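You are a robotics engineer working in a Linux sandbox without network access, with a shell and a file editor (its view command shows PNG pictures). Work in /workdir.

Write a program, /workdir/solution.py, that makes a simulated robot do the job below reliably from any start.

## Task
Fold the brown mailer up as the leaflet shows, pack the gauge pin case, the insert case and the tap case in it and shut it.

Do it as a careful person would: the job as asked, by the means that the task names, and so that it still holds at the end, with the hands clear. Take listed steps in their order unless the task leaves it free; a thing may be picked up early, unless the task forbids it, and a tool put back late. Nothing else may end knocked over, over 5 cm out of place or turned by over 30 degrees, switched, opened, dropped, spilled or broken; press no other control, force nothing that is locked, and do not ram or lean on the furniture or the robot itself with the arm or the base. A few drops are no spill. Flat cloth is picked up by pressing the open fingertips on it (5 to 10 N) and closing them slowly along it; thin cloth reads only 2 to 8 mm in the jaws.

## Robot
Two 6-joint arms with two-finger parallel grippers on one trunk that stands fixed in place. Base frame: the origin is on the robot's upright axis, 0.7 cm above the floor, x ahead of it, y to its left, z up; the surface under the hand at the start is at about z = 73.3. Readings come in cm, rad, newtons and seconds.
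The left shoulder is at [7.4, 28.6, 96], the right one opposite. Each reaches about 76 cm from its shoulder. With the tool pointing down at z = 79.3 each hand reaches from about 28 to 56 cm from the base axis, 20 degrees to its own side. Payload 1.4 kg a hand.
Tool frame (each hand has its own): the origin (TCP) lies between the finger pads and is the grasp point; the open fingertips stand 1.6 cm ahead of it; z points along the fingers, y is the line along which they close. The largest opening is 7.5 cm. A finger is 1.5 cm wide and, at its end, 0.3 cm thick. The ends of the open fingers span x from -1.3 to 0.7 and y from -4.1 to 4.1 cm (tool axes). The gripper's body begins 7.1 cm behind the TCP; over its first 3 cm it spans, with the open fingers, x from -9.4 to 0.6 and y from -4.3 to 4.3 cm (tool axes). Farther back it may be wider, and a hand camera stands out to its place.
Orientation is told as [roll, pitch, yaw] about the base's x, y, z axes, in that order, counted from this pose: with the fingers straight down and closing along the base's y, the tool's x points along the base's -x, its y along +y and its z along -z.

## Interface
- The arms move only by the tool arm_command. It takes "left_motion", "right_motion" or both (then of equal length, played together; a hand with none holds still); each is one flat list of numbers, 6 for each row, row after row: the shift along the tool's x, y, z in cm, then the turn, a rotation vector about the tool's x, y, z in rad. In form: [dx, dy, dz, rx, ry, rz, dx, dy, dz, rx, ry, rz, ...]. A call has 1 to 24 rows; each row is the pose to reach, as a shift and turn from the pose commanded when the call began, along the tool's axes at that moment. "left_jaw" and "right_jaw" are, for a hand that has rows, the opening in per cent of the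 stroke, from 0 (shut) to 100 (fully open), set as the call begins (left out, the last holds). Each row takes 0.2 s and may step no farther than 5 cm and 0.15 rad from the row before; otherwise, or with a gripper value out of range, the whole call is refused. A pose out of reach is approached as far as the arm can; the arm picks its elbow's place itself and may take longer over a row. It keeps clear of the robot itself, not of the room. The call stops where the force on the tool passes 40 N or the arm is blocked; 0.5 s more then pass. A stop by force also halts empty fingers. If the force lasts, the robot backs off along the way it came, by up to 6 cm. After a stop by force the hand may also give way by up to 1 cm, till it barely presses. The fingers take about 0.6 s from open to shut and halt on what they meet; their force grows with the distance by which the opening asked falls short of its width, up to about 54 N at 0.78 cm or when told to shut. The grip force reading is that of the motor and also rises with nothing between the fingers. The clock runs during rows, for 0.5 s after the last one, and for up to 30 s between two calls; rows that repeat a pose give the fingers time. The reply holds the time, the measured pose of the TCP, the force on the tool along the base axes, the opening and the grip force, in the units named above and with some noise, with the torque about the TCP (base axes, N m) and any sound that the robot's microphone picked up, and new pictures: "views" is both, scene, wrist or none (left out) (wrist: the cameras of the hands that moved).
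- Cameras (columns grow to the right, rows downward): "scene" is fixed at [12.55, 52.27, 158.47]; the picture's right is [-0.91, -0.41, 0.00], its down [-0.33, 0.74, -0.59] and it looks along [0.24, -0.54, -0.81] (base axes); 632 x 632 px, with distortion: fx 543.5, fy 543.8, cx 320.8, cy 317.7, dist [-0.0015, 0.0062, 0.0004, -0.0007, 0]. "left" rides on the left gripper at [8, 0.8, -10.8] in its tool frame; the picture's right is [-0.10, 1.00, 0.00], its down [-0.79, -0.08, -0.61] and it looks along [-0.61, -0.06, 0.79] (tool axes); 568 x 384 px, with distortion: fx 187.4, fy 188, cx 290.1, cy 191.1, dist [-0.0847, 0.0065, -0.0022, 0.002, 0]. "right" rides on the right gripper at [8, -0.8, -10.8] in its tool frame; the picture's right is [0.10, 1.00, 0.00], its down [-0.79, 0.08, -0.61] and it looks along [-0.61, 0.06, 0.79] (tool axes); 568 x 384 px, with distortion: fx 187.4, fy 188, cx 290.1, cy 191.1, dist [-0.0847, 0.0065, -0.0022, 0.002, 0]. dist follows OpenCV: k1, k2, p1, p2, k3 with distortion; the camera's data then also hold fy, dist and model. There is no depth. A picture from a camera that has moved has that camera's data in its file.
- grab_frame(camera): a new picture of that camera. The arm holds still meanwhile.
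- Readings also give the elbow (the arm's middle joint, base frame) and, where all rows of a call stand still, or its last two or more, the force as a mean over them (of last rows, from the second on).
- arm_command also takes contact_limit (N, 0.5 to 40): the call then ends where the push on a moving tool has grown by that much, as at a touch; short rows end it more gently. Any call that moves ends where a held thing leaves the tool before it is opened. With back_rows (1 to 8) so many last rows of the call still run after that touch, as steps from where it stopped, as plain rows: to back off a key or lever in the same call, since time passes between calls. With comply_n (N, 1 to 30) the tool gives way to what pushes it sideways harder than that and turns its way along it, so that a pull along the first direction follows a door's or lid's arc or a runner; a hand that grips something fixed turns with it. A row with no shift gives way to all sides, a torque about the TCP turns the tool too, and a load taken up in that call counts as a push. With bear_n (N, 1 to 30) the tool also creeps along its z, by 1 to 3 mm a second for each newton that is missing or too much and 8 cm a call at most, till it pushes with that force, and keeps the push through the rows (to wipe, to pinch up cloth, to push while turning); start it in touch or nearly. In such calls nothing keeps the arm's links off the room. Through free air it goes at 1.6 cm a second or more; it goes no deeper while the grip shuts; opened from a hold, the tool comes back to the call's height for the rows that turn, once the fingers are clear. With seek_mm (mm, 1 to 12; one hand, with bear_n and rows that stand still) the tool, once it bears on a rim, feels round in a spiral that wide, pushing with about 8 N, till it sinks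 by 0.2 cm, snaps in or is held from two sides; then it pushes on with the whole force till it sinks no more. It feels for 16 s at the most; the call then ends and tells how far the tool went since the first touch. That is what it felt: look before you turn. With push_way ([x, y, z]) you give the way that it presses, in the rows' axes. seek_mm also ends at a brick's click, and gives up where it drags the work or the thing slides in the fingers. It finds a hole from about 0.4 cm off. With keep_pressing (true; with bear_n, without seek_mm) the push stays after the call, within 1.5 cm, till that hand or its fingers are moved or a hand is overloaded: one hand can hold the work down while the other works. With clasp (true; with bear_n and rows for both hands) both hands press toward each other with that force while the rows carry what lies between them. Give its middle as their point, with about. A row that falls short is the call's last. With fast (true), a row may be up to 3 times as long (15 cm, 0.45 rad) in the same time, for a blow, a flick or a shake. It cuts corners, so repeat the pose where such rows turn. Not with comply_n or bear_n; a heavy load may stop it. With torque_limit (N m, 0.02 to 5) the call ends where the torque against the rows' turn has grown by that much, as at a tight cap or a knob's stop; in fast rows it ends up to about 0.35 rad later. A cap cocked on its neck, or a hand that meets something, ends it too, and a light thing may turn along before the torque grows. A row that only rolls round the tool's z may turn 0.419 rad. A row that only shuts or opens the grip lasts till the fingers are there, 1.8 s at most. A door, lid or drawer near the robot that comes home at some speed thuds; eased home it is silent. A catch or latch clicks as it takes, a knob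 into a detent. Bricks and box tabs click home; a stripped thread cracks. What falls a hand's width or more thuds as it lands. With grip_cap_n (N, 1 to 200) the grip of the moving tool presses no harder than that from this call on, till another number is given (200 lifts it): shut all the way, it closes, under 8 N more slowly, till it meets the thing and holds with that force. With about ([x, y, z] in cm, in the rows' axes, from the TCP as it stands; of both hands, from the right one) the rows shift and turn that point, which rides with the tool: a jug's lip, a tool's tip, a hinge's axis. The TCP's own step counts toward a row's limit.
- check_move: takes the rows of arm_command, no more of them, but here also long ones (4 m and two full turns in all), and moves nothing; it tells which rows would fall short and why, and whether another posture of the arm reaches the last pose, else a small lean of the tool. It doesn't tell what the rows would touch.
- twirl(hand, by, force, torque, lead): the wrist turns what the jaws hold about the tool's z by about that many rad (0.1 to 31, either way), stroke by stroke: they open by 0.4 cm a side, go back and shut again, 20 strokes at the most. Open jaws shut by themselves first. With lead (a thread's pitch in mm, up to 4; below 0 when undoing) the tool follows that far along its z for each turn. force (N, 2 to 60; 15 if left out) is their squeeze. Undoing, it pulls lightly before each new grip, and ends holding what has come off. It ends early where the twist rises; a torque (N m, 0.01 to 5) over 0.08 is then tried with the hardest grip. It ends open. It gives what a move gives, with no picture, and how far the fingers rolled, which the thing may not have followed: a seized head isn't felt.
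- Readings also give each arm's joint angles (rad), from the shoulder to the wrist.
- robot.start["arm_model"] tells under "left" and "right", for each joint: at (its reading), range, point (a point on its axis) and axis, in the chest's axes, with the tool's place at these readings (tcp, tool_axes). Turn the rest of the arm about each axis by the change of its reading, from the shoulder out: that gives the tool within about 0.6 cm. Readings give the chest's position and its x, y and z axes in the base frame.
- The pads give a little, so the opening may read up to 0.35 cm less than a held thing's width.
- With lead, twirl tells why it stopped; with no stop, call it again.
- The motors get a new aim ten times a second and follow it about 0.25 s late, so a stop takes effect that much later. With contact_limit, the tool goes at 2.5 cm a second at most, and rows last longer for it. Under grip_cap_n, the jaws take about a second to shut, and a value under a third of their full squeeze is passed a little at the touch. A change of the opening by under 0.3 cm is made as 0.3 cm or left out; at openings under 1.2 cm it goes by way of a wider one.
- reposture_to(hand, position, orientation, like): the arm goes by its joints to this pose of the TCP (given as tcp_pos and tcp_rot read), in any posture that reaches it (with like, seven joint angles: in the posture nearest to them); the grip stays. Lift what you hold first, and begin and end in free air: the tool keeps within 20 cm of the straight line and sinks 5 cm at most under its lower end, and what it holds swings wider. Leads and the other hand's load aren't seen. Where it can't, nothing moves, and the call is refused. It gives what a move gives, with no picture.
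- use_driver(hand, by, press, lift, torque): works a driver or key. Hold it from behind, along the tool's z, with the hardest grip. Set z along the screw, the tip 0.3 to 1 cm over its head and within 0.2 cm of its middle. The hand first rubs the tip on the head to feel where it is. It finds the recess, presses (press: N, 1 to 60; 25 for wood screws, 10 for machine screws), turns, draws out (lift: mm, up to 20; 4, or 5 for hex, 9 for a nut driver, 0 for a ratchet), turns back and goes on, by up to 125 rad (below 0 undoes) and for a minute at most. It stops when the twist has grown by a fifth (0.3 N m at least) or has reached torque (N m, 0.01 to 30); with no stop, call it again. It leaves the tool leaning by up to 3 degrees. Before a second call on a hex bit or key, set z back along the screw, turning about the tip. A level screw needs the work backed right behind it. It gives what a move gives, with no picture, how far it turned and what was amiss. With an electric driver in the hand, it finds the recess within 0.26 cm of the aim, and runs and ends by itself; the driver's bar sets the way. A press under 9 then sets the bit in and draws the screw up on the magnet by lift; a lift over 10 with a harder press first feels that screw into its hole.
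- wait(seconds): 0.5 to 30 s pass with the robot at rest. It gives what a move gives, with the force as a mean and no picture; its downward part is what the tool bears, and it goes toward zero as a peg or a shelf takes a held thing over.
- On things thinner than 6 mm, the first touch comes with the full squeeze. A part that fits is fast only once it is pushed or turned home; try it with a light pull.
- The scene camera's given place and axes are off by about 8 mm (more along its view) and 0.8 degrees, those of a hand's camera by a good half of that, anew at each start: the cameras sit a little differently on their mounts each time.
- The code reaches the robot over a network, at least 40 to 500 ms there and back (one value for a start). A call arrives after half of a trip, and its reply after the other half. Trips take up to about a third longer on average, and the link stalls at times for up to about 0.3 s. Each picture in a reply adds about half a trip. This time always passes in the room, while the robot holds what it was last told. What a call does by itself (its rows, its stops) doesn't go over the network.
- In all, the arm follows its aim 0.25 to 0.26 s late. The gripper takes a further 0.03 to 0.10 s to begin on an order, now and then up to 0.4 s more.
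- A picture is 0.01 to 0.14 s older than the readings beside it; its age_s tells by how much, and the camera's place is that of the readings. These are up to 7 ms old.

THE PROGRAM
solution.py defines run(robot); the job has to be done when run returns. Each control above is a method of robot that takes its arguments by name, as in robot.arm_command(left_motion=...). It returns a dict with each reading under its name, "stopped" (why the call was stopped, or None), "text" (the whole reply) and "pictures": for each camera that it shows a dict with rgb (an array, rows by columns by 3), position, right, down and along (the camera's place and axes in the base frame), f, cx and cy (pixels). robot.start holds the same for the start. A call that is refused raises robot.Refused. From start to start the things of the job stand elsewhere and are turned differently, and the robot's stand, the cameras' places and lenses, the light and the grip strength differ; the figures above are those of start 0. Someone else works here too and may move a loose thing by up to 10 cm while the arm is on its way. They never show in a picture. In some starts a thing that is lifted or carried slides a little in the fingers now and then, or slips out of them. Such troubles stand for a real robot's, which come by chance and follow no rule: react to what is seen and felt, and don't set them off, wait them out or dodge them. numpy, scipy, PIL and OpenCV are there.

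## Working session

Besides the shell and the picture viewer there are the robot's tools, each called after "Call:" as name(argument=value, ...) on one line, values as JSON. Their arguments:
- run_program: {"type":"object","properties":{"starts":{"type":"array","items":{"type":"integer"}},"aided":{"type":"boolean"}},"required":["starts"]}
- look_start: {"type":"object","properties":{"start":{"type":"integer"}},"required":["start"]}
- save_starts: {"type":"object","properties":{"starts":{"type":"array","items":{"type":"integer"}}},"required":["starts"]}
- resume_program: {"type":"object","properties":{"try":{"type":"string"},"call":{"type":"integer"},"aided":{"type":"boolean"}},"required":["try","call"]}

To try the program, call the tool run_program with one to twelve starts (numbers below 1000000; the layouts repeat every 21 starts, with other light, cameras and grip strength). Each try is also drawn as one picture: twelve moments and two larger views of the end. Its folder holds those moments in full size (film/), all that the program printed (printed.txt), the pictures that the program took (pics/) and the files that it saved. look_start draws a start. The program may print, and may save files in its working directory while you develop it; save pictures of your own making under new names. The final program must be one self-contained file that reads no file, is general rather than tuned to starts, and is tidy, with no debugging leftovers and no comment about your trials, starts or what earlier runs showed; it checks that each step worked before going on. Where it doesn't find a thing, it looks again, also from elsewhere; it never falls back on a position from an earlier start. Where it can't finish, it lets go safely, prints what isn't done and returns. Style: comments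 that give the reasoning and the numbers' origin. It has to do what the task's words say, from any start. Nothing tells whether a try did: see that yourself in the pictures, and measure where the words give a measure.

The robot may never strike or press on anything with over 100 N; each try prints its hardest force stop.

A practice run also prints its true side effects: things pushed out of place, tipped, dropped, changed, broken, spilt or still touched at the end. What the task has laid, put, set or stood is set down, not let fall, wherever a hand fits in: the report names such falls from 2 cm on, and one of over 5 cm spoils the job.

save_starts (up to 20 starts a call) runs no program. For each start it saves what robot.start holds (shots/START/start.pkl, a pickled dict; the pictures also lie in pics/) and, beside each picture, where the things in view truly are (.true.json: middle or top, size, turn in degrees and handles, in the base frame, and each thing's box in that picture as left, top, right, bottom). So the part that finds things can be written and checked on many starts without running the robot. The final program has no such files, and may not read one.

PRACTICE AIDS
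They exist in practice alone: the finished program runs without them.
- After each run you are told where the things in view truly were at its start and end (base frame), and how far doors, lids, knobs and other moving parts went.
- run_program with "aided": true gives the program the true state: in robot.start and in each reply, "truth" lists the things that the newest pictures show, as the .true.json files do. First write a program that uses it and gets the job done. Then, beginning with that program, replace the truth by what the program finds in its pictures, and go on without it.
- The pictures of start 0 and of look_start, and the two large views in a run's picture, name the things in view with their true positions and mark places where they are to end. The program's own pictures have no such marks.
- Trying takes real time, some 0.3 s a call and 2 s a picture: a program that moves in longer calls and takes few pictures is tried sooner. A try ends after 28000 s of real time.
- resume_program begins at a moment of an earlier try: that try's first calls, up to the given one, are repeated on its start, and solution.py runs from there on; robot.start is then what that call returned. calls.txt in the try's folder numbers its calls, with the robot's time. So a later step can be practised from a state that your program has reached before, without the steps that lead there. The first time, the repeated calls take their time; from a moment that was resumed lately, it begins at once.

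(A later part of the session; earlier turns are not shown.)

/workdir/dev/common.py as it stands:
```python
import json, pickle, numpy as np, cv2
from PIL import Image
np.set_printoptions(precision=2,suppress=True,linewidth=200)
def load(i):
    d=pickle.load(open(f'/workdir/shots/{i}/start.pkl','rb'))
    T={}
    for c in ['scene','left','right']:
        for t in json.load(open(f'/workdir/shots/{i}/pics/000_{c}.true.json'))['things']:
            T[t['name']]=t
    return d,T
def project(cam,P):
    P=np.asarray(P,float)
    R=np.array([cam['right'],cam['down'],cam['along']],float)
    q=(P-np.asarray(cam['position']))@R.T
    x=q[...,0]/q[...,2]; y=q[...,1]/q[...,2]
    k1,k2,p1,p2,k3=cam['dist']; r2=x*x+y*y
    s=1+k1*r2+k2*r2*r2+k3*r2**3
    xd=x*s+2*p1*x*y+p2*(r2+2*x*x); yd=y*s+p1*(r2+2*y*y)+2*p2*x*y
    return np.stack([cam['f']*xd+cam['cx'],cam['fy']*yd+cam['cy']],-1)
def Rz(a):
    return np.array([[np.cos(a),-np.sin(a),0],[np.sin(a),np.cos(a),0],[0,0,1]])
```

```bash
cd /workdir; wc -l src/*.py dev/*.py; cat dev/dry.py; cat dev/x8.py; cat dev/mk.py
```

```text
   280 src/a_base.py
   411 src/b_vision.py
   274 src/c_motion.py
   185 src/d_survey.py
   335 src/e_plan.py
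   165 src/f_walls.py
   175 src/g_sides.py
   193 src/h_cases.py
    20 dev/aid.py
    20 dev/cal1.py
    28 dev/cal2.py
    24 dev/cal3.py
    21 dev/common.py
    13 dev/cs.py
    44 dev/dry.py
    26 dev/e1.py
    26 dev/e2.py
    20 dev/e3.py
    27 dev/e4.py
    19 dev/e5.py
    25 dev/e6.py
    13 dev/e7.py
    29 dev/e8.py
     7 dev/ed.py
    24 dev/env.py
    23 dev/fmap.py
    20 dev/geo.py
    10 dev/guard.py
    62 dev/harness.py
    28 dev/kin.py
    20 dev/lay.py
    54 dev/lib0.py
    20 dev/logs.py
    13 dev/m1.py
     7 dev/mk.py
    14 dev/mont.py
    26 dev/ortho.py
    33 dev/outline.py
    13 dev/pics.py
    47 dev/pnp.py
    19 dev/rm.py
    13 dev/scan.py
     9 dev/st.py
    33 dev/sysid.py
     4 dev/t.py
     6 dev/tab.py
    27 dev/top.py
    16 dev/top2.py
    19 dev/top3.py
     7 dev/tr.py
    35 dev/vis0.py
    14 dev/x1.py
    21 dev/x10.py
    17 dev/x2.py
    14 dev/x3.py
    21 dev/x4.py
     7 dev/x5.py
    24 dev/x6.py
    18 dev/x7.py
     9 dev/x8.py
    28 dev/x9.py
     9 dev/zoom.py
  3164 total
# kinematic dry run of solution.py with pictures rendered from the model: dry.py start
import runpy,sys,os,pickle,numpy as np
from common import load
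d,T=load(int(sys.argv[1])); os.chdir('/workdir/tmp'); g={'__name__':'sol'}; exec(compile(open('/workdir/solution.py').read(),'solution.py','exec'),g); globals().update({k:v for k,v in g.items() if k!='print'})
class Dry:
    Refused=RuntimeError
    def __init__(s):
        s.start=s.d=d; m=T['brown mailer']; s.m=Mailer(vec(*m['centre']),turn(np.radians(m['yaw'])*UP)); s.c=Cell(s)
        if 'STATE' in g:
            restore(s.c,base64.b64decode(STATE)); s.m=s.c.mailer
        s.P={h:a.told for h,a in s.c.arms.items()}; s.start=s.arm_command()
    def arm_command(s,**k):
        e=s.d=dict(s.d,stopped=None,text=''); e['time_s']+=.5+.2*max([0]+[len(k.get(h+'_motion',[]))//6 for h in SIDE])
        if k: e['pictures']={}
        for h in SIDE:
            p,R=s.P[h][:2]
            if h+'_motion' in k:
                m=np.array(k[h+'_motion'][-6:]); Q=R@turn(m[3:]); p,R=p-TIP*R[:,2]+R@m[:3]+TIP*Q[:,2],Q; s.P[h]=Pose(p,R)
            q=joints_for(h,p,R)[0]; q=np.clip(np.delete(e[h+'_joint angles'],2),q-LAG,q+LAG); p,R=chain(h,q)[:2]
            e[h+'_joint angles']=np.insert(q,2,0); e[h+'_tcp_pos']=p-TIP*R[:,2]; e[h+'_tcp_rot']=Rotation.from_matrix(R@FINGERS_DOWN).as_euler('xyz')
            if h+'_jaw' in k: e[h+'_gripper_width']=max(.26,k[h+'_jaw']*.075)
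        return e
    def wait(s,**k): return s.d
    def grab_frame(s,camera):
        if hasattr(g['CELL'],'free'): s.m=g['CELL'].mailer; s.c.tracker=g['CELL'].tracker
        v=View(camera,d['pictures'][camera]); v.q=np.delete(s.d.get(camera+'_joint angles',np.zeros(7)),2); s.c.tracker.aim(v)
        uv=np.stack(np.meshgrid(np.arange(.5,v.light.shape[1],2),np.arange(.5,v.light.shape[0],2)),-1)
        hit=np.isfinite(card_hits(s.m,v.p,v.rays(uv).reshape(-1,3))[0]).reshape(uv.shape[:2]); im=cv2.resize(np.uint8(np.where(hit[...,None],[180,155,120],[165,165,165])),None,fx=2,fy=2)
        if camera in SIDE:
            a=chain(camera,v.q+s.c.tracker.offset(camera))
            for sg in (1,-1): cv2.fillConvexPoly(im,cv2.convexHull(np.int32(16*v.project(a.p+((vec((0.55,0.03,0),(0.55,0.2,0),(0.6,0.65,-2.4),(-2.8,0,-2.4),(-0.7,0,-0.15))+[0,s.d[camera+'_gripper_width']/2,0])*[1,sg,1])@a.R.T))),(30,30,30),cv2.LINE_AA,4)
        return dict(pictures={camera:{**d['pictures'][camera],'rgb':im}},text='',stopped=None)
def real(t):
    v=t.view('scene',d['pictures']['scene'],np.vstack([arm_beads(h,np.delete(d[h+'_joint angles'],2),7.5)+[0,0,0,2] for h in SIDE])); return v
def rw(t,h):
    k=t.posture[h]; t.posture[h]=np.delete(d[h+'_joint angles'],2); v=t.view(h,d['pictures'][h],np.vstack([arm_beads(h,np.delete(d[h+'_joint angles'],2),7.5) for h in SIDE])); t.posture[h]=k; return v
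_e,_l=g['find_bench_edge'],g['find_leaflet']
g['find_bench_edge']=lambda t,V:_e(t,[real(t)]+[rw(t,h) for h in SIDE]); g['find_leaflet']=lambda c,v:_l(c,real(c.tracker))
def fc(c,V,n):
    if n not in c.cases: c.cases[n]=Case(vec(*T[n]['centre'][:2],c.bench.z),np.radians(T[n]['yaw'])) if n in T else Case(vec(45,45 if 'ins' in n else -45,c.bench.z),0)
    c.obstacles[n]=case_beads(n,c.cases[n]); return True
g['find_case']=fc
g['Tracker'].choose=lambda *a:None
run(Dry())
def main(c):
    for a in c.arms.values(): a.load=getattr(a,'load',np.zeros((0,4)))
    if CALL==332:
        for n in CASES: find_case(c,c.views(),n); tellcase(c,n)
    for side in SIDE:
        if c.mailer.angles[f'{side} inner wall']<80: fold_side(c,side); mark(c,'side')
    for n in SLOTS:
        for k in range(3):
            if not is_packed(c,n): pack(c,n); mark(c,n)
# usage: mk.py exp.py [run call]  -> solution.py = src + harness + exp (+ state of that mark)
import sys,glob,pickle,base64
s=''.join(open(f).read() for f in sorted(glob.glob('../src/[a-y]_*.py')))+open('harness.py').read()
if len(sys.argv)>2:
    r=sys.argv[2].split('_'); d=glob.glob(f'../runs/{int(r[0]):03d}_start'+(r[1] if r[1:] else '*'))[0]
    s+=f"CALL={sys.argv[3]}\nSTATE={base64.b64encode(pickle.load(open(d+'/marks.pkl','rb'))[int(sys.argv[3])])}\n"
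open('../solution.py','w').write(s+open(sys.argv[1]).read())
```

```bash
cd /workdir; cat src/h_cases.py; cat dev/harness.py
```

```text
# ------------------------------------------------------------------ the cases

CASE_GRIP = 20.0
CARRY_HEIGHT = 3.2   # just over the other cases, so that a slip is no long fall

# The gauge case lies across the right end, the other two side by side. Each is lowered at `entry`
# and slid to `middle`. The hand's top leans (degrees along x and y) away from the wall or the lid.
Slot = namedtuple("Slot", "middle entry lean yaws slants")
SLOTS = {"gauge pin case": Slot((5.3, 0.4), (4.3, 0.4), (-12, 0), (-90,), (33, 40)),
         "insert case": Slot((-2.2, 2.1), (-3.0, 1.3), (0, -13), (0, 180), (25, 38, 10)),
         "tap case": Slot((-2.4, -1.9), (-3.0, -1.8), (0, 4), (0, 180), (25, 38, 10))}


def case_key(mailer, name, case, slant, tilt=0.0, lift=0.0, room=0.0):
    """The jaws across a case, `room` wider than it, with the camera toward the case's +x."""
    width = CASES[name].size[1]
    R = turn(case.yaw * UP) @ turn([np.radians(tilt), 0, 0]) @ axes((-sind(slant), 0, -cosd(slant)), (1, 0, 0))
    high = lift + 0.3 + 0.55 * sind(slant) + width / 2 * sind(abs(tilt))
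    return Key(Pose(case.p + high * UP, R), width + room, mailer)


def case_margin(cell, side, name, keys):
    """As margin, but the fingers too must keep off the card and the other cases."""
    others = np.vstack([spheres for other, spheres in cell.obstacles.items() if other != name])
    return min(margin(cell, side, keys, 4), *(1.2 + gap_between(spheres, others) for spheres in swept(side, keys)))


def pick_keys(cell, name, slant, flip, tilt, room):
    case = Case(cell.cases[name].p, cell.cases[name].yaw + flip)
    return [case_key(cell.mailer, name, case, slant, tilt, lift, room) for lift in (7, 3.5, 0)]


def pick_ways(cell, name, slants):
    """The ways to pick a case up, the best first. Where it lies close to something, the jaws open less, and lean."""
    for tilts, rooms in (((0,), (2.6,)), ((0, 13, -13), (1.2, 0.7))):
        options = ways(partial(pick_keys, cell, name), slant=slants, flip=(0, np.pi), tilt=tilts, room=rooms)
        rated = [(case_margin(cell, way.side, name, way.make()), way) for way in options]
        if max(room for room, _ in rated) >= 1:
            return [way for room, way in sorted(rated, key=lambda pair: -min(pair[0], 2)) if room >= 1]
    return []


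def pick_up(cell, name, way):
    side, arm, keys = way.side, cell.arms[way.side], way.make()
    print('  pick',name,side,way.make.keywords)
    stand_by(cell, OTHER[side], keys)
    cell.travel(side, keys[0].pose, keys[0].opening)
    before = cell.cases[name]
    if not find_case(cell, cell.views(side), name):
        raise Trouble(f"the {name} is gone")
    seen = cell.cases[name]
    cell.cases[name] = Case(seen.p, before.yaw + wrap(2 * (seen.yaw - before.yaw)) / 2); tellcase(cell,name)
    keys = way.make()
    if norm(seen.p - before.p) > 3 or case_margin(cell, side, name, keys) < 0.5:
        raise Trouble(f"the {name} is not where it was")
    follow(cell, side, keys[:2], 6)
    cell.settle(side)
    follow(cell, side, keys[2:])
    width = cell.grip(side, 0, grip_cap_n=CASE_GRIP); hand(cell,side,f'gripped {cell.reply[side+"_grasp_force"]}')
    if not 1.1 < width < CASES[name].size[1] + 0.3:
        cell.move({side: [keys[2].pose] * 3 + [keys[0].pose]}, jaws={side: keys[0].opening})
        raise Trouble(f"the {side} hand has missed the {name}")
    spheres = cell.obstacles.pop(name)
    arm.load = np.c_[(spheres[:, :3] - keys[2].pose.p) @ keys[2].pose.R, spheres[:, 3]]
    seat = seat_in_jaws(cell, side, name)
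    follow(cell, side, keys[:1] if in_box(cell.mailer, seen.p) else keys[1:2])
    return seat


def seat_in_jaws(cell, side, name):
    """The middle of the pixels in which the hand's camera sees the case."""
    view, arm = cell.views(side)[0], cell.arms[side]
    p, R = cell.pose(side)[:2]
    centres = view.project(p + arm.load[:, :3] @ R.T)
    pixels = np.argwhere((CASES[name].tint(view) > 0.5 + (name == "insert case")) & (view.light > 3.2))[:, ::-1]
    pixels = pixels[norm(pixels[:, None] - centres).min(1) < 30]
    return np.r_[pixels, centres].mean(0)


def lay_down(cell, side, name, keys):
    """Follows the keys, opens the jaws where the keys do, and leaves by the rest."""
    held = [key for key in keys if key.opening == keys[0].opening]
    follow(cell, side, held, 3); hand(cell,side,'down')
    cell.grip(side, keys[-1].opening)
    cell.arms[side].load = np.zeros((0, 4))
    follow(cell, side, keys[len(held):])
    find_case(cell, cell.views(side), name); tellcase(cell,name)


def put_aside(cell, side, name, slant):
    """Lays a held case on the bench, beyond where the mailer is worked on."""
    p, R = cell.pose(side)[:2]
    spots = [vec(x, SIDE[side] * y, cell.bench.z) for x in range(28, 58, 3) for y in (37, 41, 45, 49)]
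    clear = cv2.erode(np.uint8(cell.free), np.ones((15, 15)))
    others = np.vstack(list(cell.obstacles.values()))
    for spot in sorted(spots, key=lambda spot: norm(spot - p)):
        case = Case(spot, np.arctan2(SIDE[side] * SHOULDER[1] - spot[1], SHOULDER[0] - spot[0]))
        keys = [case_key(cell.mailer, name, case, slant, 0, lift, room) for lift, room in ((CARRY_HEIGHT, 0), (0, 0), (7, 2))]
        spheres = case_beads(name, case)
        if (clear[tuple(np.int32(spot[:2] - PLAN[0, 0]))] and min(gap_between(spheres, others), card_gap(spheres, cell.mailer)) > 4
                and case_margin(cell, side, name, keys) > 1.5):
            cell.travel(side, keys[0].pose)
            lay_down(cell, side, name, keys)
            return
    raise Trouble(f"there is no room for the {name}")


def make_room(cell, hands, shapes):
    """Puts a case aside if it lies in the way of hands or of the mailer. True if one did."""
    shapes = list(shapes)
    for name in CASES:
        spheres = cell.obstacles.get(name)
        if spheres is not None and not in_box(cell.mailer, cell.cases[name].p):
            if min([gap_between(spheres, hand) - 1.2 for hand in hands] + [card_gap(spheres, shape) - 2 for shape in shapes]) < 0:
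                for way in pick_ways(cell, name, (20, 35, 0, 42))[:1]:
                    pick_up(cell, name, way)
                    put_aside(cell, way.side, name, way.make.keywords["slant"])
                    return True
    return False


def fetch_keys(cell, name, side, veer, lean, camera):
    """A fingertip on top of a case that is too far to grip draws it nearer."""
    top = cell.cases[name].p + CASES[name].size[2] * UP
    out = unit((top - SHOULDER * [1, SIDE[side], 1]) * [1, 1, 0])
    R = axes(sind(lean) * out - cosd(lean) * UP, camera * np.cross(out, UP))
    way = -turn(-SIDE[side] * np.radians(veer) * UP) @ out
    pull = DRAG_PRESS * (BENCH_FRICTION * way - UP)
    steps = ((0, 6, 0 * UP), (0, 0, 0 * UP), (0, 0, -DRAG_PRESS * UP), (0, 0, pull), (11, 0, pull), (11, 0, 0 * UP), (11, 6, 0 * UP))
    return [Key(Pose(top + far * way + high * UP, R, push), 0, cell.mailer) for far, high, push in steps]


def fetch(cell, name):
    options = [way for side in SIDE for way in
               sided_ways(partial(fetch_keys, cell, name), side, veer=(20, 50, -10), lean=(30, 45, 60), camera=(1, -1))]
    way = max(options, key=lambda way: min(case_margin(cell, way.side, name, way.make()), 2)); print('  fetch',name,way.make.keywords)
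    if case_margin(cell, way.side, name, way.make()) < 0.5:
        raise Trouble(f"the {name} is out of reach")
    stand_by(cell, OTHER[way.side], way.make())
    before = way.make()[0].pose
    cell.travel(way.side, before, 0)
    if find_case(cell, cell.views(way.side), name) and apart(way.make()[0].pose, before)[0] < 3:
        follow(cell, way.side, way.make(), 5)
        find_case(cell, cell.views(way.side), name); tellcase(cell,name)


def pack_keys(mailer, name, side, yaw, slant):
    """From beside the mailer over its side wall and down into the slot."""
    slot = SLOTS[name]
    tilt = np.dot(slot.lean, (sind(yaw), -cosd(yaw)))

    def key(spot, lift, room=0.0):
        case = Case(mailer.point((*spot, HALF_CARD)), mailer.place[2] + np.radians(yaw))
        return case_key(mailer, name, case, slant, tilt, lift, room)

    gate, over = (-18.5 * SIDE[side], -1.5), HEIGHT + 1
    return [key(gate, CARRY_HEIGHT), key(gate, over), key((slot.entry[0], -1.5), over), key(slot.entry, over),
            key(slot.entry, 3), key(slot.entry, 0.5), key(slot.middle, 0.3), key(slot.middle, 0),
            key(slot.middle, 1.6, 0.7), key(slot.entry, 4, 0.7), key(slot.entry, over, 0.7)]


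def is_packed(cell, name):
    """The case lies clear of where the wings and the tuck flap go, and of the other slots."""
    mailer, slot, case = cell.mailer, SLOTS[name], cell.cases[name]
    off = ((case.p - mailer.p) @ mailer.R)[:2] - slot.middle
    askew = wrap(2 * (case.yaw - mailer.place[2] - np.radians(slot.yaws[0]))) / 2
    return (abs(off) < (0.9, 1.0)).all() and abs(askew) < 0.15


def pack(cell, name):
    picks = pick_ways(cell, name, SLOTS[name].slants)
    if not picks:
        for way in pick_ways(cell, name, (20, 0))[:1]:
            pick_up(cell, name, way)
            return put_aside(cell, way.side, name, way.make.keywords["slant"])
        return fetch(cell, name)
    pick_for = {way: pick for pick in picks for way in sided_ways(
        partial(pack_keys, name=name, slant=pick.make.keywords["slant"]), pick.side, yaw=SLOTS[name].yaws)}
    way = arrange(cell, list(pick_for)); print('  pack',way.make.keywords)
    side = way.side
    seat = pick_up(cell, name, pick_for[way])
    stand_by(cell, OTHER[side], way.make(cell.mailer))
    keys = approach(cell, way)
    follow(cell, side, keys[1:4], 7)
    cell.settle(side)
    slid = norm(seat_in_jaws(cell, side, name) - seat); print('  slid',slid)
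    if slid > 5:   # pixels, of 0.8 mm each
        follow(cell, side, keys[2::-1], 7)
        return put_aside(cell, side, name, way.make.keywords["slant"])
    lay_down(cell, side, name, keys[4:])
    look(cell, shift=1)

import pickle,builtins,base64,traceback,zlib,time
np.set_printoptions(precision=2,suppress=True,linewidth=200)
OUT=open('out.txt','w')
def print(*a,**k): builtins.print(*a,file=OUT,flush=True,**k)
def short(n): return ''.join(w[0] for w in n.split()).upper() if n!='lid' else 'LID'
class Spy:
    def __init__(s,r): s.r=r; s.start=r.start; s.Refused=r.Refused; s.log=[dict(r.start)]; s.n=globals().get('CALL',0); s.cell=None; s.marks={}; s.T={}; s.eat(r.start)
    def eat(s,d):
        for t in d.get('truth') or []: s.T[t['name'].replace('brown mailer ','')]=dict(t,n=s.n)
    def __getattr__(s,name):
        def f(**k):
            d=getattr(s.r,name)(**k); s.n+=1; s.eat(d); e=dict(d); e['n']=s.n
            if name=='grab_frame': e={**{a:b for a,b in s.cell.reply.items() if a!='pictures'},**e}; e['x']=s.cell.tracker.x.copy(); e['P']=s.cell.tracker.P.astype(float)
            e['pictures']={n:{**p,'rgb':cv2.imencode('.jpg',p['rgb'][...,::-1],[1,96,cv2.IMWRITE_JPEG_SAMPLING_FACTOR,cv2.IMWRITE_JPEG_SAMPLING_FACTOR_444])[1]} for n,p in (d.get('pictures') or {}).items()}
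            s.log.append(e)
            odd=[l for l in d['text'].split('\n') if l and not l.startswith(('left_','right_','left j','right j','time','chest','stop','gripper_'))]
            if name=='arm_command' and (odd or d['stopped']): print('  !!',s.n,d['stopped'],*[o[:200] for o in odd])
            return d
        return f
import sys,types
sys.modules['solmod']=types.ModuleType('solmod'); Case.__module__='solmod'; sys.modules['solmod'].Case=Case
def mark(c,name):
    r,rep=c.robot,c.reply; r.marks[r.n]=zlib.compress(pickle.dumps(dict(arms={h:{k:(tuple(v) if isinstance(v,Pose) else v) for k,v in a.__dict__.items()} for h,a in c.arms.items()},
        tr={k:v for k,v in c.tracker.__dict__.items() if k not in('mailer','bench')},bench=c.bench.__dict__,cell={k:v for k,v in c.__dict__.items() if k not in('robot','reply','arms','tracker','bench')})))
    print('== MARK',r.n,name,'t',rep['time_s'],'cpu',round(time.process_time()))
def restore(c,blob):
    S=pickle.loads(zlib.decompress(blob))
    for h,a in S['arms'].items(): c.arms[h].__dict__.update({k:(Pose(*v) if isinstance(v,tuple) else v) for k,v in a.items()})
    c.tracker.__dict__.update(S['tr']); c.bench.__dict__.update(S['bench']); c.__dict__.update(S['cell']); c.tracker.refresh()
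def tell(c,tag=''):
    T=c.robot.T; m=T.get('brown mailer',{}); M=c.mailer
    print('  >>',c.robot.n,tag,M.p.round(1),round(np.degrees(M.place[2])),'|',*m.get('centre',[]),m.get('yaw'),m.get('tilt'),' '.join(f"{short(n)}={M.angles[n]:.0f}/{T.get(n,{}).get('now',np.nan):.0f}"+('?' if T.get(n,{}).get('n',-9)<c.robot.n-3 else '') for n in CREASES if abs(T.get(n,{}).get('now',0))>=3 or abs(M.angles[n])>=3))
def hand(c,h,tag=''):
    M=c.mailer; p=c.pose(h); g=c.arms[h].goal
    print('   ',c.robot.n,h[0],tag,'at',((p.p-M.p)@M.R).round(1),'err',((p.p-g.p)@M.R).round(1),np.degrees(turn_of(p.R@g.R.T)@M.R).round(0),'F',(c.arms[h].force@M.R).round(0),'T',(np.array(c.reply[h+'_torque'])@M.R*100).round(0),'w',c.arms[h].opening)
def tellcase(c,n):
    t=c.robot.T.get(n,{}); k=c.cases[n]; M=c.mailer; m=c.robot.T.get('brown mailer',{})
    loc=lambda p,o,y:((np.array(p)-o)@turn(np.radians(y)*UP)).round(1)
    print('  cs',c.robot.n,n[:5],f'{c.match:.2f}',k.p[:2].round(1),round(np.degrees(k.yaw))%180,'|',t.get('centre'),t.get('yaw',0)%180,t.get('tilt'),*([loc(k.p,M.p,np.degrees(M.place[2])),loc(t['centre'],m['centre'],m['yaw'])] if t and m and in_box(M,k.p) else []))
def snap(c,tag='',*cams):
    c.views(*(cams or ['scene'])); tell(c,tag)
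def run(robot):
    global CELL
    spy=Spy(robot); CELL=c=spy.cell=Cell(spy)
    if 'STATE' in globals(): restore(c,base64.b64decode(STATE)); c.take(robot.start)
    try: main(c); mark(c,'end')
    except Exception: print(*[l for l in traceback.format_exc().split("\n") if l.strip()[:1] not in "~^"][-7:],sep="\n")
    finally: pickle.dump(spy.log,open('log.pkl','wb')); pickle.dump(spy.marks,open('marks.pkl','wb'))
_fit=Tracker.fit
def _spyfit(t,views,*a,**k):
    r=_fit(t,views,*a,**k)
    for v in views:
        if hasattr(v,'entry'): e=visible_edges(t.mailer,v); v.entry['edges']=(e.uv.astype(np.float32),e.silhouette)
    return r
Tracker.fit=_spyfit
_views=Cell.views
def _spyviews(c,*a):
    V=_views(c,*a)
    for v,e in zip(V,c.robot.log[-len(V):]): v.entry=e
    return V
Cell.views=_spyviews
```

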